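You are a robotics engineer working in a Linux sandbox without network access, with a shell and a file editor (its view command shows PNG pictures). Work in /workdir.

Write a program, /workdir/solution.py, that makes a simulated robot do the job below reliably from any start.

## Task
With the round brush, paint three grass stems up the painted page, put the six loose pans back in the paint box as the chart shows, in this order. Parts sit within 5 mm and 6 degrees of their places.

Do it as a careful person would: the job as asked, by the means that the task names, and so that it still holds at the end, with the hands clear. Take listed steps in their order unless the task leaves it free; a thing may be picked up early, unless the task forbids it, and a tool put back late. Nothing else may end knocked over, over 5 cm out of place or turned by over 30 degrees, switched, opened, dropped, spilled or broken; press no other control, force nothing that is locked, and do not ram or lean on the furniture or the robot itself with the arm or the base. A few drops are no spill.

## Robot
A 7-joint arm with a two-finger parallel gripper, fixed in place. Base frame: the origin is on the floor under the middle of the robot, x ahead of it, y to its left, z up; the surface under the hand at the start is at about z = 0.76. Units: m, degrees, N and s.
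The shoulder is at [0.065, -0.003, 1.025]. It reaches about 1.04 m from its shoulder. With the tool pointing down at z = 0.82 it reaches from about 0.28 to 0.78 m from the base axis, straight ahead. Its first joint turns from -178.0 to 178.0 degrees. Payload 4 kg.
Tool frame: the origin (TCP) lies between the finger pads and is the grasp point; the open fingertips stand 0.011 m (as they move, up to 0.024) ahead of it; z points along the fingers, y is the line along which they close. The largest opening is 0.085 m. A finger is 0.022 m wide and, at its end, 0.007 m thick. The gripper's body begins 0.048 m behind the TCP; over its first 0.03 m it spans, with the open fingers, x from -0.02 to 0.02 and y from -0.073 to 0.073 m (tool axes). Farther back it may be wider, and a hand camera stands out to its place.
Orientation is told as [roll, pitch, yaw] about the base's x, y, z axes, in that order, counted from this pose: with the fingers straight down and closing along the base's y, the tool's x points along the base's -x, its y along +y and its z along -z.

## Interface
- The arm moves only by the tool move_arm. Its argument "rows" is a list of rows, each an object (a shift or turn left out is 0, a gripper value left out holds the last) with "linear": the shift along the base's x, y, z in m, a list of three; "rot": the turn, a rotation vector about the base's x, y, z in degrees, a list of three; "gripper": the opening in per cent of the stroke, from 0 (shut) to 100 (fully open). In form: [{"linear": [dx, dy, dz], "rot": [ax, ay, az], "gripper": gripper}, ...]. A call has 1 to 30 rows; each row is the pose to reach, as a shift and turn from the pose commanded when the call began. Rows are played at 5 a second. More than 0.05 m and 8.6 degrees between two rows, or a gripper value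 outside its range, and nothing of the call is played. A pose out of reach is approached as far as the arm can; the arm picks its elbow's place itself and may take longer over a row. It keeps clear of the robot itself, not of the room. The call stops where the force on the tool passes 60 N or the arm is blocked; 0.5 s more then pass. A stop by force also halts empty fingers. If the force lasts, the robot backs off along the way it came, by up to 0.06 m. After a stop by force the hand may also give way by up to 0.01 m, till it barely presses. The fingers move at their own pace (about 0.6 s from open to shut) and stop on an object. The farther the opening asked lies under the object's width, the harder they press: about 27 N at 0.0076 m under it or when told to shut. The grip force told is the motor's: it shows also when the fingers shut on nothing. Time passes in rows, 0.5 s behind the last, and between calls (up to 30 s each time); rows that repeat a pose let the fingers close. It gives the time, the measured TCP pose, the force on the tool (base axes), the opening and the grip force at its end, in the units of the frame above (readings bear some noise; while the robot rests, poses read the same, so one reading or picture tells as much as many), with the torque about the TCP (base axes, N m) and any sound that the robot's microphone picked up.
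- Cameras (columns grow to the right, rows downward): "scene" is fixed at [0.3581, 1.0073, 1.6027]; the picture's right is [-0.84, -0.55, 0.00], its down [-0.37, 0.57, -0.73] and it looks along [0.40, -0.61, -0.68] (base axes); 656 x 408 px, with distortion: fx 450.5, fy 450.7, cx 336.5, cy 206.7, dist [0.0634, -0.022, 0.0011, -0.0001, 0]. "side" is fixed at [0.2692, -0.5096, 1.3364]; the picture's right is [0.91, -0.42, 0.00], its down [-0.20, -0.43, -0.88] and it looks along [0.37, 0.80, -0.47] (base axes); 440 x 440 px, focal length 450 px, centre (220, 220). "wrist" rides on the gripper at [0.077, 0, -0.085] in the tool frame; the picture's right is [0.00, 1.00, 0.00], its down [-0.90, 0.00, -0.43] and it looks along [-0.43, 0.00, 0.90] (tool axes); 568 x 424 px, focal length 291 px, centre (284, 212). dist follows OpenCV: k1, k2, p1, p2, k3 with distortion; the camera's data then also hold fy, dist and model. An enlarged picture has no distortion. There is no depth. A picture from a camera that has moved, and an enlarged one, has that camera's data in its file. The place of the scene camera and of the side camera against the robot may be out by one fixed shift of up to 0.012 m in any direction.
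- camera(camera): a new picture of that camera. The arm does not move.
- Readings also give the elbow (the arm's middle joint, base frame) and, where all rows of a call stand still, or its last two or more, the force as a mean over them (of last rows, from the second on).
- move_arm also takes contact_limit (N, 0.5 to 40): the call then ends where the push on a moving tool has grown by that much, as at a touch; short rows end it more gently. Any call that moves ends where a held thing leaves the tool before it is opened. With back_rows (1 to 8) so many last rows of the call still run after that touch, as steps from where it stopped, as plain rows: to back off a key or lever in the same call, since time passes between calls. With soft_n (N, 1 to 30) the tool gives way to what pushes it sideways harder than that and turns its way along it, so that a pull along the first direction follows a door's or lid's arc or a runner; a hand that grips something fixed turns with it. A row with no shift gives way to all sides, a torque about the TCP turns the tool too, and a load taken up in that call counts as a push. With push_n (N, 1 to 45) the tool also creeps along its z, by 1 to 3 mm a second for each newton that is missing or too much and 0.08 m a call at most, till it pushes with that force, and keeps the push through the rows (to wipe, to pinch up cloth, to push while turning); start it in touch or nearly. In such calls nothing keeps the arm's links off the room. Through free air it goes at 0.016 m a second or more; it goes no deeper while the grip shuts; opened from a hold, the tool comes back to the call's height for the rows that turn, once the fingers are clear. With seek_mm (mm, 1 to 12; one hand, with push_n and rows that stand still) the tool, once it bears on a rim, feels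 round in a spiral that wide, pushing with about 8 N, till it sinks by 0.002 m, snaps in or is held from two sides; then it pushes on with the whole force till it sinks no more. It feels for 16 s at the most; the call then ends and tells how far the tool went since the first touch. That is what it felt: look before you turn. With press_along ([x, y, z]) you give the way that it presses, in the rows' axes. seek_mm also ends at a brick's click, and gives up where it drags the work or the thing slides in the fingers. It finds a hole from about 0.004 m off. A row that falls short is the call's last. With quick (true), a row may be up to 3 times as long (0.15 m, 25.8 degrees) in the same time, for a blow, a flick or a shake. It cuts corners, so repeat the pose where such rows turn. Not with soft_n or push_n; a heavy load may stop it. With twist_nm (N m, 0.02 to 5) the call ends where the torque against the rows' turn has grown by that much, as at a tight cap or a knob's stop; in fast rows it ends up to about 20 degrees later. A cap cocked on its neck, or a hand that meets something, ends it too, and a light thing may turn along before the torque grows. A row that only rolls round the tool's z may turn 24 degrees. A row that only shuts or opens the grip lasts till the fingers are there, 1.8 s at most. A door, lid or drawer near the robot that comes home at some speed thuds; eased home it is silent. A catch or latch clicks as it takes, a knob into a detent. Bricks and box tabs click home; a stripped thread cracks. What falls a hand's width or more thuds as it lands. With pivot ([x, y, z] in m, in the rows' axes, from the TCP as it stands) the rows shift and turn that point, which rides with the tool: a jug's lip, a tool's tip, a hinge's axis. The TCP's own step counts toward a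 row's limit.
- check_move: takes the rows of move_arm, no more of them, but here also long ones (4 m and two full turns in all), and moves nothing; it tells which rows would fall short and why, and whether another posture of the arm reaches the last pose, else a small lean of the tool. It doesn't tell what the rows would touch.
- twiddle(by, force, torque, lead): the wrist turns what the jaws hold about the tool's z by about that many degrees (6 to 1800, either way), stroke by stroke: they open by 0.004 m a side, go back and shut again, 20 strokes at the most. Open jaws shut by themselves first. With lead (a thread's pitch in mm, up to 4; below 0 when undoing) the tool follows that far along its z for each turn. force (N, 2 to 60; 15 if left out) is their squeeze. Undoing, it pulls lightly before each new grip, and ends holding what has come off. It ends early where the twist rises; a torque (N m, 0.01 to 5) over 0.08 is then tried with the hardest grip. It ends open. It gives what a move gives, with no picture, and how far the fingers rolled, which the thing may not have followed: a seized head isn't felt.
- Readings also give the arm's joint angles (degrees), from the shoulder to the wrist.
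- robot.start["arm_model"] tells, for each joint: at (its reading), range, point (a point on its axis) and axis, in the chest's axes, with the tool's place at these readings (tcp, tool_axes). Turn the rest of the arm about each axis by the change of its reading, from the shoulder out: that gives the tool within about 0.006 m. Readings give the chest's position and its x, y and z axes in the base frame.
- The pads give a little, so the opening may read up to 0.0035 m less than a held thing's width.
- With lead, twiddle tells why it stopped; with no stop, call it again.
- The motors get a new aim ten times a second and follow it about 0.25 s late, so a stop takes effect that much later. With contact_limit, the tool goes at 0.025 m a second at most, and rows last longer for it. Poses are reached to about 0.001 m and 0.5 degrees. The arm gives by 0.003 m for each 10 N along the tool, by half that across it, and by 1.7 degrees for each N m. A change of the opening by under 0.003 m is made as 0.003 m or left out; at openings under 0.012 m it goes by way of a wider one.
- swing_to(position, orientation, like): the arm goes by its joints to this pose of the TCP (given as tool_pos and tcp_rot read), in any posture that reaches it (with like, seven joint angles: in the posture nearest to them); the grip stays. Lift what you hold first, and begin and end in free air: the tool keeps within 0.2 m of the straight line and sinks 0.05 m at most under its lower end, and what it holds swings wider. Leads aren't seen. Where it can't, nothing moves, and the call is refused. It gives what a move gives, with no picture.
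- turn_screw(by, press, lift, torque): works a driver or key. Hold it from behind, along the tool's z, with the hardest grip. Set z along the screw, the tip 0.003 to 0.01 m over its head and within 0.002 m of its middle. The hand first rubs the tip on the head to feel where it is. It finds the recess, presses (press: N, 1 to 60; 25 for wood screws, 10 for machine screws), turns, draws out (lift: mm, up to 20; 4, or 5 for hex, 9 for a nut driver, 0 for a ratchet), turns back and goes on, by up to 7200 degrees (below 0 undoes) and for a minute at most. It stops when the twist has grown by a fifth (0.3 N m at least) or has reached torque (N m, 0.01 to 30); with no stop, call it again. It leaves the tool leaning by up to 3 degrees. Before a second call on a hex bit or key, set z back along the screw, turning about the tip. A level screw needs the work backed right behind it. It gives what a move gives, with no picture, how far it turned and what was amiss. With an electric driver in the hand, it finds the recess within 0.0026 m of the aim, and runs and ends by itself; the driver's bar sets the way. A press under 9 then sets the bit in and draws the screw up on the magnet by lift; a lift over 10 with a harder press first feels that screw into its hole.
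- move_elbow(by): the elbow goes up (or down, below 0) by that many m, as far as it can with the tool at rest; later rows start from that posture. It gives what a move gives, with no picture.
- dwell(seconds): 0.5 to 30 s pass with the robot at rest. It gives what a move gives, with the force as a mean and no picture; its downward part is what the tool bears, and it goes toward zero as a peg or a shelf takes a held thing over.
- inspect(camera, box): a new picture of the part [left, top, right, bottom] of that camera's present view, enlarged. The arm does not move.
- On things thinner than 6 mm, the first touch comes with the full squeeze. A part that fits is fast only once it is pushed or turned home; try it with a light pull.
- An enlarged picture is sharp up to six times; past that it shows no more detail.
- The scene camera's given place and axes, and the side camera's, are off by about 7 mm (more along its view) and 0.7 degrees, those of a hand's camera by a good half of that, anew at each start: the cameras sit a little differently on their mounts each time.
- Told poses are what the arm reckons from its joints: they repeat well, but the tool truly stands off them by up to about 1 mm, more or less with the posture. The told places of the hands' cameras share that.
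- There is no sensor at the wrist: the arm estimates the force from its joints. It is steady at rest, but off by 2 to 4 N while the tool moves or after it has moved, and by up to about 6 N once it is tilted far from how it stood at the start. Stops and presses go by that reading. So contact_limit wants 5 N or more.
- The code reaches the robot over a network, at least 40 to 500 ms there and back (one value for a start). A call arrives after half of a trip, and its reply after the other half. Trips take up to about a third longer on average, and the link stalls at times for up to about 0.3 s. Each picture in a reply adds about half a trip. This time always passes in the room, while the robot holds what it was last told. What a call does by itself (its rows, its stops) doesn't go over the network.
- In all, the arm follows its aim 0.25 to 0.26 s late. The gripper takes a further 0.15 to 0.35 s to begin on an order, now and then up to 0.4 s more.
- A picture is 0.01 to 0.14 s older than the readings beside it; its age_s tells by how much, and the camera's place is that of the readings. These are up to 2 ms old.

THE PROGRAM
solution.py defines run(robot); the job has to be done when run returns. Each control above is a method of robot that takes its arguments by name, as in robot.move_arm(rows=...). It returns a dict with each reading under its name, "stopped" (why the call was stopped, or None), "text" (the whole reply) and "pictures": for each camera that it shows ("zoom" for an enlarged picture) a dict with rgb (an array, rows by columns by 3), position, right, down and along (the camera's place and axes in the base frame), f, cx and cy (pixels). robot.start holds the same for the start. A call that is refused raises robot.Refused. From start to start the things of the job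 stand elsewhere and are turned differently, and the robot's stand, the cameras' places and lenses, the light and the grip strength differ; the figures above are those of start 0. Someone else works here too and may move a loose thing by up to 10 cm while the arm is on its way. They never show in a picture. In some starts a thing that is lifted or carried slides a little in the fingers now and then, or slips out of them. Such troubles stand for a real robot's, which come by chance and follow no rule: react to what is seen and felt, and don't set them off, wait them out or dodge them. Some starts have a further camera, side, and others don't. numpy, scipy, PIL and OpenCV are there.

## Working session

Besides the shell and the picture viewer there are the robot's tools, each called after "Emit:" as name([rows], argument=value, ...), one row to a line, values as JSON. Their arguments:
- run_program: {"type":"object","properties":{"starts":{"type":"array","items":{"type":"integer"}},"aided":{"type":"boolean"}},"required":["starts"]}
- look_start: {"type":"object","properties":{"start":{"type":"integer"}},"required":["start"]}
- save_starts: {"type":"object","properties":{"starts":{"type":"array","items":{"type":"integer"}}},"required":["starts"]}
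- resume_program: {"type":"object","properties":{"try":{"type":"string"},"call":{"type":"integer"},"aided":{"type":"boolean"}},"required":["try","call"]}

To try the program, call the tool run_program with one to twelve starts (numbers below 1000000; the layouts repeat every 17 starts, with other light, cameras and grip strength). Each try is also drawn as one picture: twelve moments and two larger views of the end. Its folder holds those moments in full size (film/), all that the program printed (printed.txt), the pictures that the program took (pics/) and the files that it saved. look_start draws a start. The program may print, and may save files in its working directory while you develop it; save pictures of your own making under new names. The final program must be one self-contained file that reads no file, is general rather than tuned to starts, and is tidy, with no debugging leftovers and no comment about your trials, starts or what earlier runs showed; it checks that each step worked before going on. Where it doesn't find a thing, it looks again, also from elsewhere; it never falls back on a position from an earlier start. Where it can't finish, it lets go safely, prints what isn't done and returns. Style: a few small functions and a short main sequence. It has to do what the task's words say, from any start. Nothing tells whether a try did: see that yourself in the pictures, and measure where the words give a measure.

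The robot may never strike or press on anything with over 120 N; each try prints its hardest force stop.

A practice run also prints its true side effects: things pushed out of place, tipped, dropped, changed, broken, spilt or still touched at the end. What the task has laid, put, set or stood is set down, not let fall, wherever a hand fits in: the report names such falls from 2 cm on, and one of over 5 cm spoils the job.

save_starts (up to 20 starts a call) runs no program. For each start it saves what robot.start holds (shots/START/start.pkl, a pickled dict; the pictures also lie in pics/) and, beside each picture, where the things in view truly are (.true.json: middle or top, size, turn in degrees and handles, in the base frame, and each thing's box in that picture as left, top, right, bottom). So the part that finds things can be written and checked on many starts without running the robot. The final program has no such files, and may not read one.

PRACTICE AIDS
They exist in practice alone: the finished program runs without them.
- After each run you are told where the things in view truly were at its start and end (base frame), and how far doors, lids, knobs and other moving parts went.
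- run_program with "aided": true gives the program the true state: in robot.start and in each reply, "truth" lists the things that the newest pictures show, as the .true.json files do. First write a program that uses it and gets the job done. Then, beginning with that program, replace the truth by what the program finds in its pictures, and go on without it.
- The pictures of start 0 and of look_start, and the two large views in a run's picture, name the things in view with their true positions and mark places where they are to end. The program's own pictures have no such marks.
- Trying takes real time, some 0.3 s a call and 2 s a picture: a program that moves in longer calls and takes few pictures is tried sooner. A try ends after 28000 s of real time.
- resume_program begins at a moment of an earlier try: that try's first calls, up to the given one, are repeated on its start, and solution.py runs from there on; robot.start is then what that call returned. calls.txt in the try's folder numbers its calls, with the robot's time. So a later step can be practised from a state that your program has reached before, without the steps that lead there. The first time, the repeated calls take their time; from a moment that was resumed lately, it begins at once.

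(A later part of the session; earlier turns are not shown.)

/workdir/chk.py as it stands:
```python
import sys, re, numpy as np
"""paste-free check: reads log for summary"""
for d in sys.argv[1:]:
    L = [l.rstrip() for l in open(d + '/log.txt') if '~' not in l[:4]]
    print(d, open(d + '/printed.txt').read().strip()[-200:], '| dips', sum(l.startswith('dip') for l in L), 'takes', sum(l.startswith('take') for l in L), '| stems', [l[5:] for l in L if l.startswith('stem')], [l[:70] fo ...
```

Emit:
run_program(starts=[34,53,72,91])

```text
start 34: the program ran to its end; ended at 582 s after 308 calls; force stops 0; side effects: none; picture: runs/028_start34/film.png
truly, at the start (base frame, m): round brush middle [0.621, 0.456, 0.775], turned 92.0 degrees; painted page middle [0.759, 0.466, 0.769], turned to -0.0 degrees (shut 0.0, open 180.0); orange paint pan middle [0.573, 0.05, 0.765], turned 12.0 degrees; scarlet paint pan middle [0.548, 0.296, 0.765], turned -12.0 degrees; olive green paint pan middle [0.566, 0.225, 0.765], turned -17.0 degrees; lemon yellow paint pan middle [0.545, -0.017, 0.765], turned 3.0 degrees; sky blue paint pan middle [0.547, 0.358, 0.765], turned -24.0 degrees; mint green paint pan middle [0.581, 0.135, 0.765], turned -4.0 degrees; postcard block middle [0.665, -0.095, 0.764], turned -94.0 degrees; paint rag middle [0.67, -0.315, 0.761], its own corners [[0.566, -0.225, 0.761], [0.581, -0.419, 0.761], [0.776, -0.407, 0.762], [0.761, -0.209, 0.761]], 100% lying open; mop brush middle [0.738, -0.002, 0.765], turned 1.0 degrees; flat wash brush middle [0.73, 0.025, 0.766], turned -2.0 degrees; white paint pan middle [0.64, 0.122, 0.768], turned -95.0 degrees; blue grey paint pan middle [0.667, 0.117, 0.768], turned -95.0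 degrees; raw umber paint pan middle [0.694, 0.115, 0.768], turned -95.0 degrees; burnt sienna paint pan middle [0.721, 0.112, 0.768], turned -95.0 degrees
truly, at the end (base frame, m): round brush middle [0.621, 0.463, 0.775], turned 93.0 degrees; painted page middle [0.759, 0.466, 0.769], turned to -0.0 degrees (shut 0.0, open 180.0); orange paint pan middle [0.819, 0.238, 0.768], turned -96.0 degrees; scarlet paint pan middle [0.791, 0.241, 0.768], turned -96.0 degrees; olive green paint pan middle [0.706, 0.204, 0.768], turned -95.0 degrees; lemon yellow paint pan middle [0.679, 0.208, 0.768], turned -95.0 degrees; sky blue paint pan middle [0.783, 0.15, 0.768], turned -95.0 degrees; mint green paint pan middle [0.755, 0.155, 0.768], turned -95.0 degrees; red paint pan middle [0.762, 0.246, 0.768], turned -95.0 degrees; grass green paint pan middle [0.788, 0.196, 0.768], turned -95.0 degrees; lime green paint pan middle [0.76, 0.201, 0.768], turned -95.0 degrees; vermilion paint pan middle [0.735, 0.249, 0.768], turned -95.0 degrees; sap green paint pan middle [0.814, 0.193, 0.768], turned -95.0 degrees; gamboge yellow paint pan middle [0.846, 0.236, 0.768], turned -96.0 degrees; moss green paint pan middle [0.733, 0.203, 0.768], turned -95.0 degrees; deep green paint pan middle [0.841, 0.191, 0.768], turned -95.0 degrees
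truly, parts that move: painted page turns from 0 (shut) to 180 (open) degrees: -0 at the start, -0 to -0 on the way, -0 at the end; sketchbook cover turns from 0 (shut) to 180 (open) degrees: 180 at the start, 180 to 180 on the way, 180 at the end; water mister trigger turns from 0 (shut) to 20 (open) degrees: -0 at the start, -0 to -0 on the way, -0 at the end
Done.

start 53: the program ran to its end; ended at 893 s after 522 calls; force stops 0; side effects: none; picture: runs/028_start53/film.png
truly, at the start (base frame, m): round brush middle [0.521, 0.507, 0.775], turned 85.0 degrees; painted page middle [0.659, 0.5, 0.769], turned to -0.0 degrees (shut 0.0, open 180.0); orange paint pan middle [0.481, 0.132, 0.765], turned 3.0 degrees; scarlet paint pan middle [0.46, 0.327, 0.765], turned 22.0 degrees; olive green paint pan middle [0.459, 0.258, 0.765], turned 15.0 degrees; lemon yellow paint pan middle [0.474, 0.053, 0.765], turned -2.0 degrees; sky blue paint pan middle [0.457, 0.414, 0.765], turned -23.0 degrees; mint green paint pan middle [0.452, 0.193, 0.765], turned -18.0 degrees
truly, at the end (base frame, m): round brush middle [0.52, 0.52, 0.775], turned 85.0 degrees; painted page middle [0.659, 0.5, 0.769], turned to -0.0 degrees (shut 0.0, open 180.0); orange paint pan middle [0.465, 0.153, 0.765], turned 18.0 degrees; scarlet paint pan middle [0.69, 0.294, 0.768], turned -97.0 degrees; olive green paint pan middle [0.608, 0.258, 0.768], turned -94.0 degrees; lemon yellow paint pan middle [0.578, 0.261, 0.768], turned -95.0 degrees; sky blue paint pan middle [0.656, 0.208, 0.768], turned -95.0 degrees; mint green paint pan middle [0.684, 0.204, 0.768], turned -95.0 degrees; red paint pan middle [0.662, 0.299, 0.768], turned -93.0 degrees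; grass green paint pan middle [0.689, 0.249, 0.768], turned -95.0 degrees; lime green paint pan middle [0.662, 0.253, 0.768], turned -94.0 degrees; vermilion paint pan middle [0.635, 0.302, 0.768], turned -93.0 degrees; sap green paint pan middle [0.716, 0.247, 0.768], turned -95.0 degrees; gamboge yellow paint pan middle [0.743, 0.29, 0.768], turned -95.0 degrees; moss green paint pan middle [0.635, 0.256, 0.768], turned -94.0 degrees; deep green paint pan middle [0.743, 0.246, 0.768], turned -95.0 degrees
truly, parts that move: painted page turns from 0 (shut) to 180 (open) degrees: -0 at the start, -0 to -0 on the way, -0 at the end; sketchbook cover turns from 0 (shut) to 180 (open) degrees: 180 at the start, 180 to 180 on the way, 180 at the end; water mister trigger turns from 0 (shut) to 20 (open) degrees: -0 at the start, -0 to -0 on the way, -0 at the end
Not done: the pan of row 2, column 1 is not in

start 72: the program ran to its end; ended at 1156 s after 796 calls; force stops 0; side effects: none; picture: runs/028_start72/film.png
truly, at the start (base frame, m): round brush middle [0.577, 0.461, 0.775], turned 88.0 degrees; painted page middle [0.715, 0.461, 0.769], turned to -0.0 degrees (shut 0.0, open 180.0); orange paint pan middle [0.525, 0.076, 0.765], turned 6.0 degrees; scarlet paint pan middle [0.506, 0.314, 0.765], turned -20.0 degrees; olive green paint pan middle [0.501, 0.21, 0.765], turned 34.0 degrees; lemon yellow paint pan middle [0.523, 0.006, 0.765], turned 24.0 degrees; sky blue paint pan middle [0.51, 0.382, 0.765], turned -12.0 degrees; mint green paint pan middle [0.502, 0.13, 0.765], turned 6.0 degrees; postcard block middle [0.615, -0.095, 0.764], turned -94.0 degrees; mop brush middle [0.688, -0.002, 0.765], turned 1.0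 degrees; flat wash brush middle [0.68, 0.025, 0.766], turned -2.0 degrees; white paint pan middle [0.59, 0.122, 0.768], turned -95.0 degrees; blue grey paint pan middle [0.617, 0.117, 0.768], turned -95.0 degrees; raw umber paint pan middle [0.644, 0.115, 0.768], turned -95.0 degrees; burnt sienna paint pan middle [0.671, 0.112, 0.768], turned -95.0 degrees; forest green paint pan middle [0.594, 0.166, 0.768], turned -95.0 degrees
truly, at the end (base frame, m): round brush middle [0.577, 0.461, 0.775], turned 88.0 degrees; painted page middle [0.715, 0.461, 0.769], turned to -0.0 degrees (shut 0.0, open 180.0); orange paint pan middle [0.769, 0.24, 0.768], turned -95.0 degrees; scarlet paint pan middle [0.51, 0.311, 0.765], turned -20.0 degrees; olive green paint pan middle [0.656, 0.204, 0.768], turned -95.0 degrees; lemon yellow paint pan middle [0.629, 0.209, 0.768], turned -96.0 degrees; sky blue paint pan middle [0.734, 0.152, 0.768], turned -95.0 degrees; mint green paint pan middle [0.706, 0.157, 0.768], turned -95.0 degrees; black paint pan middle [0.65, 0.16, 0.768], turned -95.0 degrees; pine green paint pan middle [0.622, 0.159, 0.768], turned -95.0 degrees; viridian paint pan middle [0.677, 0.158, 0.768], turned -95.0 degrees; forest green paint pan middle [0.595, 0.167, 0.768], turned -95.0 degrees; moss green paint pan middle [0.683, 0.204, 0.768], turned -95.0 degrees; ochre yellow paint pan middle [0.6, 0.212, 0.768], turned -95.0 degrees; paint box middle [0.694, 0.178, 0.771], turned -95.0 degrees; raw umber paint pan middle [0.646, 0.116, 0.768], turned -95.0 degrees
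truly, parts that move: painted page turns from 0 (shut) to 180 (open) degrees: -0 at the start, -0 to -0 on the way, -0 at the end; sketchbook cover turns from 0 (shut) to 180 (open) degrees: 180 at the start, 180 to 180 on the way, 180 at the end; water mister trigger turns from 0 (shut) to 20 (open) degrees: -0 at the start, -0 to -0 on the way, -0 at the end
Not done: the pan of row 3, column 1 is not in

start 91: the program ran to its end; ended at 526 s after 304 calls; force stops 0; side effects: none; picture: runs/028_start91/film.png
truly, at the start (base frame, m): round brush middle [0.581, 0.344, 0.775], turned 89.0 degrees; painted page middle [0.719, 0.347, 0.769], turned to -0.0 degrees (shut 0.0, open 180.0); orange paint pan middle [0.504, -0.009, 0.765], turned -6.0 degrees; scarlet paint pan middle [0.512, 0.212, 0.765], turned -13.0 degrees; olive green paint pan middle [0.507, 0.127, 0.765], turned -12.0 degrees; lemon yellow paint pan middle [0.493, -0.126, 0.765], turned 6.0 degrees; sky blue paint pan middle [0.522, 0.283, 0.765], turned -7.0 degrees; mint green paint pan middle [0.505, 0.043, 0.765], turned 0.0 degrees
truly, at the end (base frame, m): round brush middle [0.581, 0.35, 0.775], turned 89.0 degrees; painted page middle [0.72, 0.347, 0.769], turned to -0.0 degrees (shut 0.0, open 180.0); orange paint pan middle [0.768, 0.139, 0.768], turned -96.0 degrees; scarlet paint pan middle [0.74, 0.141, 0.768], turned -97.0 degrees; olive green paint pan middle [0.656, 0.105, 0.768], turned -96.0 degrees; lemon yellow paint pan middle [0.628, 0.109, 0.768], turned -95.0 degrees; sky blue paint pan middle [0.734, 0.052, 0.768], turned -95.0 degrees; mint green paint pan middle [0.705, 0.056, 0.768], turned -96.0 degrees; red paint pan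 middle [0.712, 0.147, 0.768], turned -95.0 degrees; grass green paint pan middle [0.736, 0.096, 0.768], turned -96.0 degrees; lime green paint pan middle [0.71, 0.1, 0.768], turned -96.0 degrees; vermilion paint pan middle [0.685, 0.149, 0.768], turned -95.0 degrees; sap green paint pan middle [0.763, 0.093, 0.768], turned -96.0 degrees; gamboge yellow paint pan middle [0.796, 0.136, 0.768], turned -96.0 degrees; moss green paint pan middle [0.683, 0.103, 0.768], turned -96.0 degrees; deep green paint pan middle [0.791, 0.092, 0.768], turned -97.0 degrees
truly, parts that move: painted page turns from 0 (shut) to 180 (open) degrees: -0 at the start, -0 to -0 on the way, -0 at the end; sketchbook cover turns from 0 (shut) to 180 (open) degrees: 180 at the start, 180 to 180 on the way, 180 at the end; water mister trigger turns from 0 (shut) to 20 (open) degrees: -0 at the start, -0 to -0 on the way, -0 at the end
Done.
```

```bash
cd /workdir && python chk.py runs/028_* | cut -c1-500; grep -v '~' runs/028_start53/log.txt | sed -n '1,9p' | cut -c1-170; awk '/^\[\[/{f=1} f' runs/028_start53/log.txt | grep -v '~' | grep -vE '^(    |held|take)' | cut -c1-110 | head -70
```

```text
runs/028_start34 Done. | dips 8 takes 6 | stems ['1.0', '1.0', '1.0'] []
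runs/028_start53 Not done: the pan of row 2, column 1 is not in | dips 12 takes 14 | stems ['1.0', '1.0', '1.0'] ['TROUBLE a pan slipped in the fingers', 'TROUBLE a place is out of reach', 'TROUBLE a place is out of reach', 'TROUBLE a place is out of reach', 'TROUBLE a place is out of reach', 'TROUBLE a place is out of reach', 'TROUBLE a place is out of reach', 'TROUBLE a place is out of reach']
runs/028_start72 Not done: the pan of row 3, column 1 is not in | dips 61 takes 14 | stems ['1.0', '1.0', '1.0'] ['TROUBLE a pan does not go into its cell', 'TROUBLE a pan does not go into its cell', 'TROUBLE a pan does not go into its cell', 'TROUBLE a pan does not go into its cell', 'TROUBLE a pan does not go into its cell', 'TROUBLE a pan does not go into its cell', 'TROUBLE a pan does not go into its cell', 'TROUBLE a pan does not go into its cell', 'TROUBLE a pan does not go into its cell']
runs/028_start91 Done. | dips 9 takes 6 | stems ['1.0', '1.0', '1.0'] []
paint box 0 [0.6464 0.2257 0.773 ] -6.0 0.804
mount [-0.8   0.8  -8.14 -0.14 -0.28  0.06 -6.23  3.14  0.68] 76 [0.1286 0.9261 0.    ]
floor [0.03 0.06 0.08 0.08 0.09 0.1  0.28 0.35 0.37] [(2, 2), (3, 2), (5, 1), (1, 0), (6, 1), (2, 0), (7, 3), (3, 3), (2, 3)]
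box [0.6405 0.2295 0.773 ] -5.32 green [0.6832 0.2481 0.773 ]
painted page 0 [0.6721 0.5002 0.769 ] -4.0 0.636
water jar 0 [0.852 0.068 0.806] 0.0 0.883
jar [0.855 0.065 0.806] 0.882
chart 0.979
page [0.6581 0.5013 0.769 ] -4.5 0.801
[[  7.  56.  69.  21. 159. 130.]
 [ 23.  75.  89.  13. 139. 150.]
 [ 85.  51.  20. 104. 116.  46.]
 [100.  62.  33. 119. 100.  31.]
 [ 47.  34.  24.  66. 155.  84.]
 [ 36.  27.  32.  55. 164.  92.]]
cell 5 1
pan [0.4579 0.2597 0.77  ] 105.076 0.0 0.893 5.339
dip False [-0.1917  0.0632 -0.8846]
in [ 0.6259 -0.1566  0.5859] [ 0.6964 -0.1231  0.5271] 0.12
pan [0.6043 0.2548 0.7731] -5.641 2.677 0.929 5.764
cell 6 1
pan [0.4731 0.0544 0.77  ] 88.486 0.0 0.929 2.025
dip False [ 0.0345 -0.9499  1.2351]
in [0.2522 1.1303 0.3846] [-0.3413  1.8711  1.1389] 13.003
dip False [-0.7432 -0.4264  0.7889]
in [-0.323   0.5094  1.3113] [0.2791 0.6266 1.1717] 5.269
dip False [-0.2003 -0.5156  0.5492]
in [0.0199 0.5202 1.317 ] [-5.1839  2.3676 -9.0733] 13.284
dip False [0.0405 0.1901 0.3026]
TROUBLE a pan slipped in the fingers
check box [2.0117 0.9762 0.    ] -0.68 0.783
pan [0.5822 0.2587 0.7779] -5.247 28.246 0.893 2.695
pan [0.4712 0.057  0.77  ] 87.867 0.0 0.964 9.61
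dip False [ 0.0073 -0.252  -0.3501]
in [-0.1751  0.3282  0.5363] [-0.1429  0.7967  0.6319] 0.342
pan [0.5782 0.2604 0.773 ] -5.031 1.527 0.929 2.976
cell 2 2
pan [0.452  0.1946 0.77  ] 71.889 0.0 1.0 5.954
dip False [-0.1514  0.4021 -0.7916]
in [ 0.0662 -0.3178  0.6453] [-0.2179 -0.5694  0.2541] 0.46
pan [0.6822 0.2022 0.7727] -5.124 1.313 0.964 8.833
cell 3 2
pan [0.4563 0.4166 0.77  ] 66.573 0.0 1.0 2.39
dip False [-0.0553 -0.3157 -0.334 ]
in [ 0.8623 -0.1355  0.302 ] [ 1.0844 -0.3452  0.1271] 0.935
pan [0.656  0.2068 0.7735] -5.686 0.909 1.0 5.95
cell 1 0
pan [0.48   0.1345 0.7704] 93.611 1.6 0.893 8.107
pan [0.4593 0.1329 0.77  ] 93.284 0.0 0.857 8.015
TROUBLE a place is out of reach
check box [2.0117 0.9762 0.    ] -0.68 0.796
pan [0.4578 0.1343 0.77  ] 93.176 0.0 0.893 8.166
TROUBLE a place is out of reach
check box [2.0117 0.9762 0.    ] -0.68 0.791
pan [0.4568 0.1348 0.77  ] 93.467 0.0 0.893 8.089
TROUBLE a place is out of reach
check box [2.0117 0.9762 0.    ] -0.68 0.801
pan [0.4553 0.1365 0.77  ] 93.526 0.0 0.893 8.167
TROUBLE a place is out of reach
check box [2.0117 0.9762 0.    ] -0.68 0.796
pan [0.4522 0.14   0.77  ] 101.381 0.0 0.102 7.889
pan [0.4456 0.1381 0.7682] 101.252 6.68 0.607 7.561
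TROUBLE a place is out of reach
check box [2.0117 0.9762 0.    ] -0.68 0.792
pan [0.4452 0.1389 0.77  ] 101.432 0.0 0.857 8.264
TROUBLE a place is out of reach
check box [3.0117 0.9643 0.    ] -0.68 0.772
pan [0.4704 0.1512 0.7789] 86.502 47.754 0.073 26.378
pan [0.4909 0.1677 0.77  ] 69.794 1.679 0.893 8.447
pan [0.4444 0.1391 0.77  ] 100.872 0.0 0.821 8.313
TROUBLE a place is out of reach
check box [2.0117 0.9762 0.    ] -0.68 0.786
cell 2 0
pan [0.4586 0.3288 0.77  ] 111.585 0.0 1.0 4.658
dip False [-0.6643  1.7509  0.3048]
in [-0.5467 -0.0689  3.1293] [-0.9268  0.3102  2.4353] 8.689
dip False [-0.0128  0.0973 -0.2166]
in [ 0.0074 -0.1669  0.5033] [-0.0583 -0.3972  0.8254] 0.156
pan [0.6933 0.2929 0.7725] -5.603 0.318 1.0 1.44
```

```bash
cd /workdir && awk '/^\[\[/{f=1} f' runs/028_start72/log.txt | head -6;  awk '/^cell 1 0/{f=1} f' runs/028_start72/log.txt | grep -v '~' | cut -c1-110 | head -48
```

```text
[[  7.  51. 162.  23.  64. 128.]
 [ 23.  73. 138.  10.  88. 152.]
 [134.  92.  68. 152.  67.  14.]
 [109.  68.  93. 127.  41.  24.]
 [ 57.  35. 147.  75.  15.  77.]
 [ 39.  21. 163.  57.  29.  91.]]
cell 1 0
pan [0.5252 0.0759 0.77  ] 96.291 0.0 0.857 8.676
take [0.4402 0.0921 0.1059]
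     0 1 [28.1  0.1] -5.6 1.0
     1 -1 [  2.8 -43.6] -6.4 0.96
held [ 0.83 -1.18 -1.62] [ 0.4  1.1 -0.2] 0.821
dip False [0.1425 0.8745 0.2499]
held [ 1.07 -0.81 -0.73] [ 0.4  1.2 -0.1] 0.786
in [0.4614 0.2676 2.7436] [0.2249 0.9974 3.6322] 0.308
held [ 1.03 -0.96 -0.78] [ 0.4  1.4 -0.1] 0.786
dip False [-0.1679  0.2489  0.6484]
held [ 0.79 -0.56 -0.96] [ 0.4  1.2 -0.2] 0.821
in [ 0.3538 -0.1004  0.3995] [-0.1017  0.4263  0.2701] 0.18
pan [0.7687 0.2398 0.7733] -5.876 0.587 0.893 7.972
cell 2 0
pan [0.5069 0.3143 0.77  ] 70.332 0.0 1.0 5.15
take [ 0.0676 -0.5243  0.1711]
     0 1 [29.4  1.4] -6.1 1.0
     0 -1 [-24.8   3.4] -3.3 1.0
     1 -1 [  2.4 -46.1] -5.0 0.29
held [ 1.26 -0.37 -0.64] [0.2 1.  0.1] 1.0
dip False [0.917  0.4975 3.6251]
held [ 1.07 -0.71 -0.68] [0.2 0.8 0. ] 1.0
dip False [0.8116 0.0986 3.3924]
held [ 1.18 -0.55 -0.64] [0.2 1.1 0.1] 0.964
dip True [ 0.6076 -0.1794  3.6254]
held [ 1.14 -0.75 -0.42] [0.2 1.2 0. ] 1.0
dip True [-0.142  -0.393   4.0211]
held [ 1.17 -0.42 -0.98] [0.2 1.  0.1] 0.964
dip True [0.3022 0.2003 3.2044]
held [ 1.33 -0.65 -1.  ] [0.2 1.  0.1] 0.964
dip False [0.7108 0.5748 3.6344]
TROUBLE a pan does not go into its cell
check box [2.0173 1.9826 0.    ] -0.497 0.789
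pan [0.5079 0.3132 0.77  ] 70.519 0.0 1.0 5.729
take [ 0.0312  0.6172 -0.5986]
     0 1 [30.   1.5] -5.3 0.93
     0 -1 [-24.6   3.5] -3.4 1.0
     1 -1 [  3.3 -42.4] -5.5 0.39
held [ 1.5  -1.   -1.19] [ 0.1  0.7 -0. ] 0.929
dip False [0.4773 0.3026 3.6832]
held [ 2.13 -0.84 -1.21] [0.1 0.3 0. ] 0.964
dip False [0.5528 0.1161 3.4727]
held [ 1.9  -0.89 -1.33] [0.1 0.3 0.1] 0.964
dip True [ 0.9813 -0.3079  3.5916]
held [ 1.98 -0.92 -0.97] [0.1 0.7 0.1] 0.964
dip True [0.4856 0.1986 4.2155]
held [ 1.75 -0.63 -1.31] [0.1 0.5 0.1] 1.0
```

```bash
cd /workdir && ls runs/028_start53/pics | grep png | head -14 | tr '\n' ' '; python - <<'E'
import cv2, glob, numpy as np
def w(s): return sorted(glob.glob(f'/workdir/runs/028_start{s}/pics/*_wrist.png'))
ims=[cv2.imread(w(53)[3]),cv2.imread(w(72)[3]),cv2.imread(w(53)[1]),cv2.imread(w(72)[1])]
ims=[cv2.resize(i,(640,478)) for i in ims]
cv2.imwrite('m.png', np.vstack([np.hstack(ims[:2]),np.hstack(ims[2:])]))
E
grep -B4 -m1 'TROUBLE a place' runs/028_start53/log.txt | cut -c1-200
```

```text
000_scene.png 000_side.png 000_wrist.png 005_wrist.png 007_zoom.png 009_zoom.png 012_zoom.png 015_wrist.png 017_wrist.png 020_wrist.png 022_wrist.png 023_zoom.png 028_wrist.png 041_zoom.png   ~ look 542.3 [0. 0. 0.]
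     0 1 [27.8 -0.2] -5.0 0.96
     1 -1 [ -0.9 -44.5] -5.1 0.42
  ~ 544.1 [0.6938, 0.2892, 0.8152] [-4.7, 13.8, 172.7] F [-0.9, 1.0, -1.3] gap 0.043 q [55, 81, 94, 65, 91, -84, -176]  SHORT 
TROUBLE a place is out of reach
```

View /workdir/m.png

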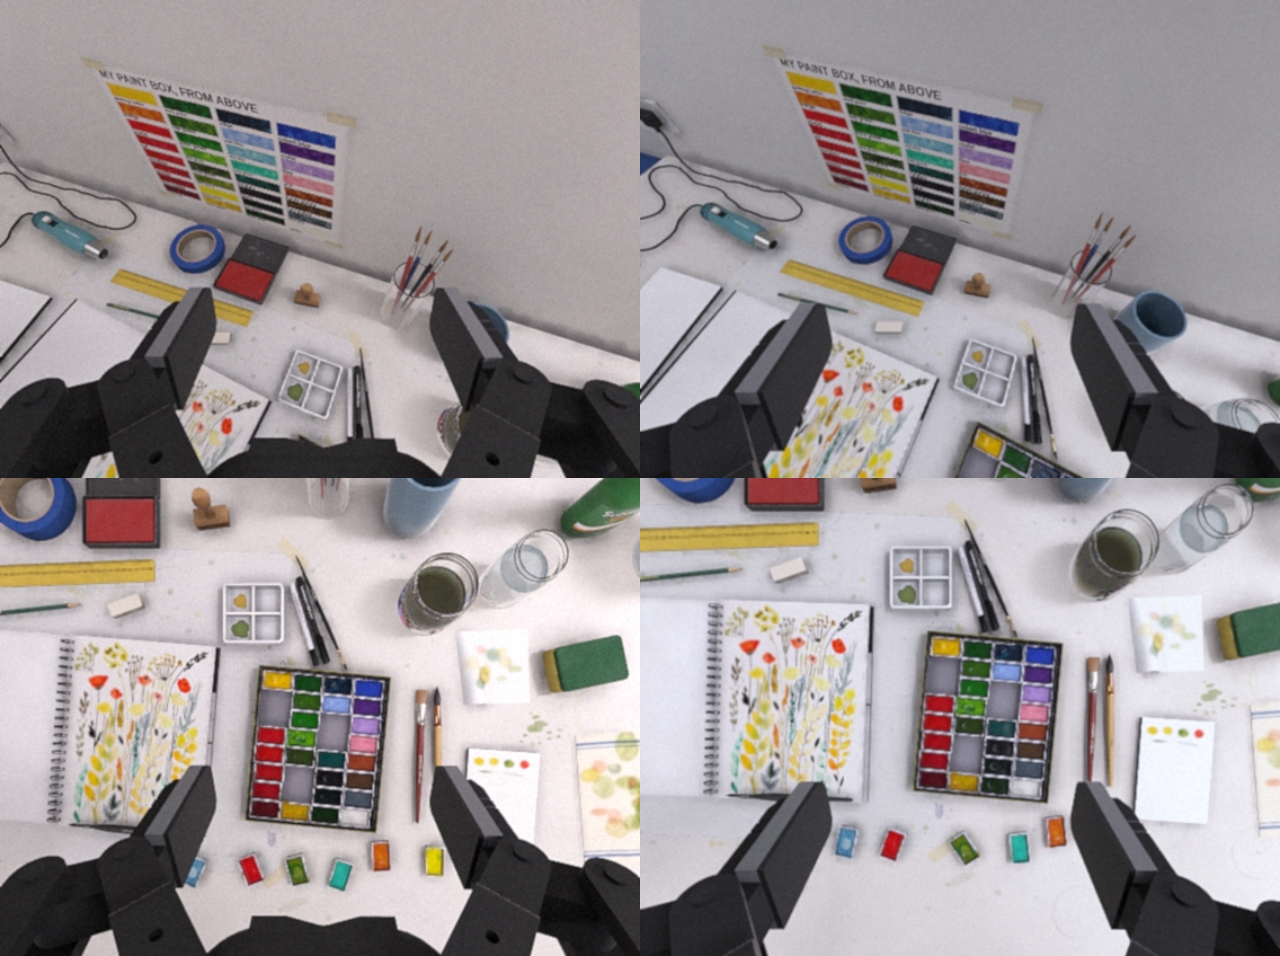

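```bash
cd /workdir && ls && wc -l src/*.py && cat src/a_head.py src/b_see.py
```

```text
build.sh
cand_028.py
chk.py
dev_brush.py
dev_data.py
dev_deep.py
dev_drop.py
dev_inner.py
dev_pans.py
ex1.py
ex10.py
ex11.py
ex12.py
ex2.py
ex3.py
ex4.py
ex5.py
ex6.py
ex7.py
ex8.py
ex9.py
final.sh
kin.py
lib.py
m.png
mont.py
off.py
old_sol.py
ortho.py
pics
runs
shots
solution.py
src
src_016
src_022
start0
t1.py
t10.py
t11.py
t12.py
t13.py
t14.py
t15.py
t16.py
t17.py
t18.py
t2.py
t23.py
t24.py
t3.py
t4.py
t5.py
t6.py
t7.py
t8.py
t9.py
v
   90 src/a_head.py
  315 src/b_see.py
   97 src/c_hand.py
  492 src/d_job.py
   22 src/z_dev.py
 1016 total
"""Paint three grass stems up the painted page, then put the loose pans back as the chart shows."""
from contextlib import suppress
from copy import deepcopy

import cv2
import numpy as np
from scipy.ndimage import gaussian_filter1d
from scipy.optimize import least_squares, linear_sum_assignment
from scipy.spatial.transform import Rotation

# Heights and sizes of the things, in m.
TABLE, SHOULDER, REACH = 0.76, np.array([0.065, 0, 1.025]), 0.838
PAN = np.array([0.0266, 0.0439, 0.010])
HOLLOW = np.array([0.02442, 0.04105])
BOX = np.array([0.235, 0.197])
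ROWS, COLUMNS, LOOSE, PITCH = 8, 4, 6, np.array([0.0272, 0.045])
PAN_TOPS, BOX_RIM, PAINT = TABLE + 0.013, TABLE + 0.019, TABLE + 0.009
PAGE, PAPER = np.array([0.29, 0.21]), TABLE + 0.009
SPIRAL, LOOP_PITCH = np.array([0.279, 0.02]), 0.0127
JAR_RADIUS, WATER, OVER_JARS = 0.039, TABLE + 0.046, TABLE + 0.135
BRUSH_LENGTH, BRUSH_RADIUS = 0.182, 0.006
BRUSH_SHAPE = ([0, 0.008, 0.015, 0.041, 0.055, 0.072, 0.090, 0.135, 0.182],  # way from the tip
               [0, 0.005, 0.0035, 0.005, 0.010, 0.012, 0.012, 0.010, 0.005])  # thickness there

# How unlike itself a paint may look from another side, see colour_gap.
SAME_COLOUR = 22

# The stems: how long, how far from the page's lower edge, and where across the page.
STEM, STEM_FOOT, LANES = 0.14, 0.028, (-0.06, -0.02, 0.02)

# What a fit of a pan may change: 0-2 its place, 3-5 its turn, 6 the seeming width of its rim.
LEVEL, HELD, LYING = [0, 1, 5, 6], [0, 1, 2, 4, 5], [0, 1, 2, 3, 4, 5]


class Trouble(Exception):
    """A step did not work."""


class Pose:
    """A frame: calling it takes points from that frame to the outer one."""

    def __init__(self, p=(0, 0, 0), rpy=(0, 0, 0), R=None):
        self.p = np.array(p, float)
        self.R = Rotation.from_euler('xyz', rpy, degrees=True).as_matrix() if R is None else R

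    def __call__(self, points):
        return np.asarray(points) @ self.R.T + self.p

    def __matmul__(self, other):
        return Pose(self(other.p), R=self.R @ other.R)

    def inv(self):
        return Pose(-self.p @ self.R, R=self.R.T)

    def up(self, dz):
        return Pose(self.p + [0, 0, dz], R=self.R)

    @property
    def yaw(self):
        return np.degrees(np.arctan2(self.R[1, 0], self.R[0, 0]))

    @property
    def tilt(self):
        return np.degrees(np.arccos(min(1, self.R[2, 2])))


def level(p, yaw=0, z=None):
    return Pose([p[0], p[1], p[2] if z is None else z], [0, 0, yaw])


def tool_pose(p, rpy):
    """A pose of the tool, with the angles counted as the robot tells them."""
    return Pose(p, rpy) @ Pose(rpy=(0, 180, 0))


# Places on the hand, and how it holds things (the tool's pose in the thing's frame).
CAMERA = np.array([0.077, 0, -0.085])
FINGER_CORNER = np.array([-0.011, 0, 0.0218])  # with the fingers as wide apart as a pan is long
NARROW_CORNER = np.array([-0.011, 0, 0.0232])  # with the fingers inside its hollow
PAN_GRIP = tool_pose([-0.003, 0, -0.004], (0, 22, 180)) @ Pose(-FINGER_CORNER)
BRUSH_GRIP = tool_pose([0.0087, 0, 0.0208], (0, -20, 0))
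BRUSH_PINCH = 0.016


def held_tip(swivel):
    """The held brush's tip in the tool's frame, x along the brush."""
    pinch = BRUSH_GRIP.inv() @ Pose([BRUSH_PINCH, 0, 0], (0, -swivel, 0))
    return pinch @ Pose([BRUSH_LENGTH / 2 - BRUSH_PINCH, 0, 0])


# ---------------------------------------------------------------- seeing

class View:
    """A white-balanced picture of the wrist camera, with the camera's pose."""

    def __init__(self, picture, mount, gap):
        axes = np.array([picture['right'], picture['down'], picture['along']])
        self.camera = Pose(picture['position'], R=axes.T) @ mount
        self.f, self.centre, self.gap = picture['f'], np.array([picture['cx'], picture['cy']]), gap
        rgb = picture['rgb'].astype(np.float32)
        pale = rgb.min(2)
        self.rgb = rgb / np.maximum(rgb[pale >= np.percentile(pale, 92)].mean(0), 1)
        self.frame = np.array(rgb.shape[1::-1])

    def rays(self, points):
        q = self.camera.inv()(points)
        return q[..., :2] / np.maximum(q[..., 2:], 1e-3)

    def pixels(self, points):
        return self.centre + self.f * self.rays(points)

    def sees(self, points):
        """Which points are in the picture and not behind the fingers."""
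        ray, pixel = self.rays(points), self.pixels(points)
        inside = ((pixel > 1) & (pixel < self.frame - 1)).all(-1)
        between = (abs(ray[..., 0]) < 3.7 * self.gap - 0.04) & (ray[..., 1] < 0.6)
        return inside & ((ray[..., 1] < 0.12) | between)

    def colours(self, points, grain=0):
        """The colours at a two-dimensional array of points, evened out over `grain` metres."""
        pixel = (self.pixels(points) - 0.5).astype(np.float32)
        sigma = 0.4 * grain * self.f / np.linalg.norm(points.mean((0, 1)) - self.camera.p)
        rgb = cv2.GaussianBlur(self.rgb, (0, 0), sigma) if sigma > 0.4 else self.rgb
        return cv2.remap(rgb, pixel, None, cv2.INTER_LINEAR, borderMode=cv2.BORDER_REPLICATE)


def lattice(size, step):
    """Points that cover a rectangle round the origin."""
    counts = np.round(np.broadcast_to(size, 2) / step / 2).astype(int)
    x, y = np.meshgrid(*[np.arange(-n, n + 1) for n in counts], indexing='ij')
    return np.dstack([x, y, 0 * x]) * np.append(np.broadcast_to(step, 2), 0)


def within(points, size):
    return (abs(points[..., :2]) < np.asarray(size) / 2).all(-1)


def ramp(values, low, high):
    return np.clip((values - low) / (high - low), 0, 1)


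def paleness(rgb):
    return rgb.min(-1)


def ink(rgb):
    return ramp(rgb.min(-1), 0.7, 0.4)


def darkness(rgb):
    return ramp(rgb.max(-1), 0.65, 0.35)


def colourfulness(rgb):
    return ramp(np.ptp(rgb, axis=-1), 0.08, 0.25)


def match(view, feature, template, step, around, span, yaws):
    """Slide and turn a template over the plane of `around`; gives its best pose and score."""
    template = template.astype(np.float32)
    grid = lattice((np.array(template.shape) - 1) * step + 2 * np.asarray(span), step)
    best = (around, 0)
    for yaw in yaws:
        frame = around @ level((0, 0, 0), yaw)
        points = frame(grid)
        seen = np.where(view.sees(points), feature(view.colours(points, step)), template.mean() / 2).astype(np.float32)
        contrast = cv2.matchTemplate(seen, template, cv2.TM_CCOEFF) / (template.var() * template.size)
        score = np.minimum(cv2.matchTemplate(seen, template, cv2.TM_CCOEFF_NORMED), 4 * contrast)
        i, j = np.unravel_index(score.argmax(), score.shape)
        if score[i, j] > best[1]:
            best = frame @ Pose(grid[i + len(template) // 2, j + template.shape[1] // 2]), score[i, j]
    return best


def footprint(pose, size):
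    return lambda points: within(pose.inv()(points), size)


def spot_box(view, around):
    grid = lattice(BOX + 0.04, 0.004)
    return match(view, ink, within(grid, BOX), 0.004, level(around, z=PAN_TOPS), 0.4, range(-30, 31, 3))


def spot_rims(view, box, heights=(0,)):
    """The lattice of the pans' white rims, tried at several heights."""
    grid = lattice(PITCH * [ROWS, COLUMNS] + 0.008, 0.001)
    off = abs((grid[..., :2] / PITCH + 0.5) % 1 - 0.5) * PITCH
    rims = np.exp(-(off.min(-1) / 0.0014) ** 2) * within(grid, PITCH * [ROWS, COLUMNS] + 0.001)
    return max((match(view, paleness, rims, 0.001, box.up(dz), 0.02, np.arange(-4, 4.1, 1)) for dz in heights),
               key=lambda found: found[1])


def spot_page(view, around, span, yaws, step):
    """The page to the right of a spiral binding, found by the spiral's even row of loops."""
    def loops(rgb):
        one_pitch = np.ones((int(LOOP_PITCH / step) + 1, 1))
        return ramp(cv2.morphologyEx(rgb.max(-1), cv2.MORPH_BLACKHAT, one_pitch), 0.02, 0.2)

    grid = lattice([PAGE[0] + 0.03, 0.04], step)
    spiral = within(grid, SPIRAL) * (1 - np.cos(2 * np.pi * grid[..., 0] / LOOP_PITCH)) / 2
    beside = Pose([0, (PAGE[1] + SPIRAL[1]) / 2 - 0.003, 0])
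    pose, score = match(view, loops, spiral, step, around @ beside, span, yaws)
    return pose @ beside.inv(), score


def spot_jar(view, around, span):
    """The murky, brownish disc of the water."""
    def murk(rgb):
        return darkness(rgb) * ramp(np.ptp(rgb, axis=-1), 0.14, 0.09) * ramp(rgb[..., 1] - rgb[..., 2], -0.02, 0.01)

    disc = np.linalg.norm(lattice(3 * JAR_RADIUS, 0.003), axis=-1) < JAR_RADIUS
    return match(view, murk, disc, 0.003, level(around, z=WATER), span, [0])


def spot_brush(view, around, span, yaws, step):
    """The brush's middle, with x towards its tip."""
    grid = lattice([BRUSH_LENGTH + 0.02, 0.026], step)
    thickness = np.interp(BRUSH_LENGTH / 2 - grid[..., 0], *BRUSH_SHAPE, left=-1, right=-1)
    template = ramp(thickness / 2 - abs(grid[..., 1]), -step / 2, step / 2)
    return match(view, darkness, template, step, around, span, yaws)


def fit_pan(view, pose, free=LEVEL):
    """Fit the inner edge of a pan's white rim. Gives the pose of its top and the share of edge that fits."""
    normals = np.repeat([[1, 0, 0], [-1, 0, 0], [0, 1, 0], [0, -1, 0]], 14, axis=0)
    along = np.tile(np.linspace(-0.8, 0.8, 14), 4)[:, None] * abs(normals[:, [1, 0, 2]])
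    outline = (normals + along) * np.append(HOLLOW / 2, 0)
    free = np.eye(7)[free]

    def misses(x):
        """How far the edge points lie off the outline, in mm, with x = shift, turn and the rim's blur."""
        inward = (pose @ Pose(x[:3] / 1000, x[3:6])).inv()
        eye, hits = inward(view.camera.p), inward(edge)
        hits = eye + (hits - eye) * (eye[2] / (eye[2] - hits[:, 2:]))
        return 1000 * ((hits - outline) * normals).sum(1) + x[6]

    for width in 0.004, 0.002, 0.001:
        scans = pose(outline[:, None] + normals[:, None] * np.arange(-width, width, 0.00005)[:, None])
        palest = np.maximum.accumulate(paleness(view.colours(scans)), axis=1)
        slope = gaussian_filter1d(palest, 4, axis=1, order=1, mode='nearest')
        edge = scans[np.arange(len(scans)), slope.argmax(1)]
        weight = ramp(slope.max(1), 0.001, 0.005)
        x = least_squares(lambda x: np.append(weight * misses(x @ free), 0.02 * x), np.zeros(len(free)),
                          loss='cauchy', f_scale=width * 150).x @ free
        fits = weight * (abs(misses(x)) < 0.2 + 400 * np.linalg.norm(pose.p - view.camera.p) / view.f)
        pose = pose @ Pose(x[:3] / 1000, x[3:6])
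    return pose, np.sort(fits.reshape(4, -1).mean(1))[:2].mean()


def fit_lying(view, guess):
    """Fit a pan that may lie higher or lower than guessed, or aslant."""
    ray = view.camera.inv()(guess.p)
    starts = [Pose(cast(view.camera, ray, guess.p[2] + dz), R=guess.R) @ Pose(rpy=(0, pitch, 0))
              for dz, pitch in ((0, 0), (0.007, 0), (-0.007, 0), (0, 22), (0, -22))]
    return max((fit_pan(view, start, LYING) for start in starts), key=lambda found: found[1])


def paint_colour(view, pose):
    """The colour in a pan's hollow, leaving out what glares."""
    rgb = view.colours(pose(lattice(HOLLOW - 0.003, 0.001))).reshape(-1, 3)
    return np.median(rgb[paleness(rgb) <= np.percentile(paleness(rgb), 40)], axis=0)


def cell_pose(box, cell):
    return box @ Pose([((ROWS - 1) / 2 - cell[0]) * PITCH[0], ((COLUMNS - 1) / 2 - cell[1]) * PITCH[1], 0])


def pans_in(view, box):
    """The fitted poses of the pans that stand in the box's cells and show clearly."""
    pans = {}
    for cell in np.ndindex(ROWS, COLUMNS):
        place = cell_pose(box, cell)
        if view.sees(place(lattice(PAN[:2], PAN[:2] / 2))).all():
            pan, share = fit_pan(view, place)
            if share > 0.6:
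                pans[cell] = pan
    return pans


def calibrate(views, box):
    """The camera's offset from its told place, and the box's pose: every view has to show the pans on one grid."""
    sights = []
    for view in views:
        rims = spot_rims(view, box, np.arange(-0.015, 0.016, 0.003))[0]
        sights += [(view.camera, view.camera.inv()(pan.p), cell) for cell, pan in pans_in(view, rims).items()]
    if len(sights) < 20:
        raise Trouble('the pans in the box do not show clearly')

    def poses(x):
        return Pose(x[:3] / 1000, x[3:6]), box @ level([x[6] / 1000, x[7] / 1000, 0], x[8])

    def errors(x):
        mount, grid = poses(x)
        off = [cell_pose(grid, cell).inv()(cast(camera @ mount, ray, PAN_TOPS)) for camera, ray, cell in sights]
        return np.append(np.array(off) * [2000, 1000, 0], 2 * x[3:6])

    best = least_squares(errors, np.zeros(9), loss='soft_l1')
    log('mount', best.x.round(2), len(sights), best.fun[:-3].reshape(-1, 3).std(0) / [2, 1, 1])
    return poses(best.x)


def cast(camera, ray, z):
    """Where a ray of the camera meets the level plane at z."""
    way = camera.R @ ray
    return camera.p + way * (z - camera.p[2]) / way[2]


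def loose_pans(view, plane, span, region):
    """The pans whose tops lie in a region of a plane, as (pose, colour)."""
    points = plane(lattice(2 * np.asarray(span), 0.001))
    blobs = (colourfulness(view.colours(points)) > 0.35) & view.sees(points) & region(points)
    blobs = cv2.morphologyEx(blobs.astype(np.uint8), cv2.MORPH_OPEN, np.ones((3, 3)))
    pans = []
    for contour in cv2.findContours(blobs, cv2.RETR_EXTERNAL, cv2.CHAIN_APPROX_NONE)[0]:
        (j, i), size, angle = cv2.minAreaRect(contour)
        if np.allclose(sorted(size), HOLLOW * 1000, atol=7):
            yaw = (-angle if size[0] > size[1] else 90 - angle)
            pan, share = fit_pan(view, level(points[round(i), round(j)], (yaw + 40) % 180 - 40))
            if share > 0.5:
                pans.append((pan, paint_colour(view, pan)))
    return pans


def pans_like(view, near, span, colour):
    """The pans of about one colour round a place, however they lie, as (pose, colour)."""
    tint = (colour - colour.mean()) / np.linalg.norm(colour - colour.mean())

    def likeness(rgb):
        return ramp(rgb @ tint / (np.sqrt(3) * rgb.std(-1) + 0.03), 0.5, 0.9) * ramp(paleness(rgb), 0.75, 0.55)

    hollow, rest = within(lattice(PAN[:2] + 0.002, 0.001), HOLLOW), deepcopy(view)
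    for _ in range(10):
        guess, score = match(rest, likeness, hollow, 0.001, level(near, z=BOX_RIM), span, range(-42, 138, 6))
        if score < 0.45:
            return
        pan, share = fit_lying(view, guess)
        if share > 0.6:
            yield pan, paint_colour(view, pan)
        pixels = view.pixels(guess(lattice(HOLLOW - 0.004, HOLLOW / 2 - 0.002)))
        cv2.fillConvexPoly(rest.rgb, cv2.convexHull(pixels.reshape(-1, 2).astype(np.int32)), 0)


def read_chart(view, colours, filled):
    """Find the grid on the wall that repeats the colours of the filled cells; gives all its colours and a score."""
    wall = Pose([1.15, view.camera.p[1] + 0.2, 0.95], [0, -90, 0])
    known = colours[filled] - colours[filled].mean(0)
    best = (None, 0)
    for width in np.geomspace(0.055, 0.115, 25):
        for height in width / np.geomspace(2.2, 2.9, 10):
            points = wall(lattice([0.7, 1.4], np.array([height, width]) / 6))[::-1, ::-1]
            rgb = view.colours(points, height / 4)
            grids = np.lib.stride_tricks.sliding_window_view(rgb, (6 * ROWS - 5, 6 * COLUMNS - 5), (0, 1))
            grids = np.moveaxis(grids[..., ::6, ::6], 2, -1)
            seen = grids[:, :, filled] - grids[:, :, filled].mean(2, keepdims=True)
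            spread = np.sqrt(((seen ** 2).sum((2, 3)) + 0.01) * (known ** 2).sum())
            score = np.einsum('ijkl,kl->ij', seen, known) / spread
            at = np.unravel_index(score.argmax(), score.shape)
            if score[at] > best[1]:
                best = grids[at] * colours[filled].mean(0) / grids[at][filled].mean(0), score[at]
    return best


def colour_gap(a, b):
    """How unlike two colours are, mostly by hue."""
    a, b = [cv2.cvtColor(np.clip(np.float32([[c]]), 0, 1), cv2.COLOR_RGB2Lab)[0, 0] for c in (a, b)]
    hue = np.angle(complex(*a[1:]) / complex(*b[1:]), deg=True) if b[1:].any() else 180
    return np.linalg.norm([hue, 0.5 * (a[0] - b[0]), 0.3 * (np.hypot(*a[1:]) - np.hypot(*b[1:]))])


def read_cells(views, box):
    """The colour in each cell of the box, and which cells are filled: the others show the plain grey floor."""
    colours, unlike_floor = np.zeros((ROWS, COLUMNS, 3)), np.zeros((ROWS, COLUMNS))
    for cell in np.ndindex(ROWS, COLUMNS):
        place = cell_pose(box, cell)
        clear = [view for view in views if view.sees(place(lattice(HOLLOW, HOLLOW / 2))).all()]
        if not clear:
            raise Trouble('a part of the box is out of sight')
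        colours[cell] = min((paint_colour(view, place) for view in clear), key=min)
        middle = min(np.median(view.colours(place(lattice(HOLLOW / 2, 0.001)))) for view in clear)
        unlike_floor[cell] = np.ptp(colours[cell]) + abs(middle - 0.57) + max(0, 0.3 - colours[cell].mean())
    log('floor', np.sort(unlike_floor, axis=None)[:9].round(2), [divmod(int(k), 4) for k in np.argsort(unlike_floor, axis=None)[:9]])
    return colours, unlike_floor > np.sort(unlike_floor, axis=None)[LOOSE - 1]


def brush_swivel(view, tool):
    """How far the held brush has turned between the fingers, from where its tip shows against a blank ground."""
    angles = np.arange(-25, 25.1, 0.25)
    tips = np.array([(tool @ held_tip(angle)).p for angle in angles])
    across = np.arange(-0.002, 0.0021, 0.0005)[:, None] * tool.R[:, 1]
    blank = ramp(paleness(view.colours(tips[:, None] + across)).min(1), 0.45, 0.65)
    end = np.cumsum(blank - 0.5).argmin()
    log('swivel', angles[end], blank[max(0, end - 24):end].mean(), blank[end:end + 24].mean())
    if not 24 < end < len(angles) - 24 or blank[end:end + 24].mean() - blank[end - 24:end].mean() < 0.6:
        raise Trouble('the tip of the brush is not where it should be')
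    return angles[end]


def painted_share(before, after, line):
    """The share of a stem's length along which the page has changed."""
    points = line(lattice([STEM - 0.01, 0.03], 0.001))
    old, new = (view.colours(points, 0.002)[..., 0] for view in (before, after))
    change = abs(new / np.median(new / old) - old)
    return (cv2.dilate(change, np.ones((3, 7))) > 0.06).mean(0).max()
```

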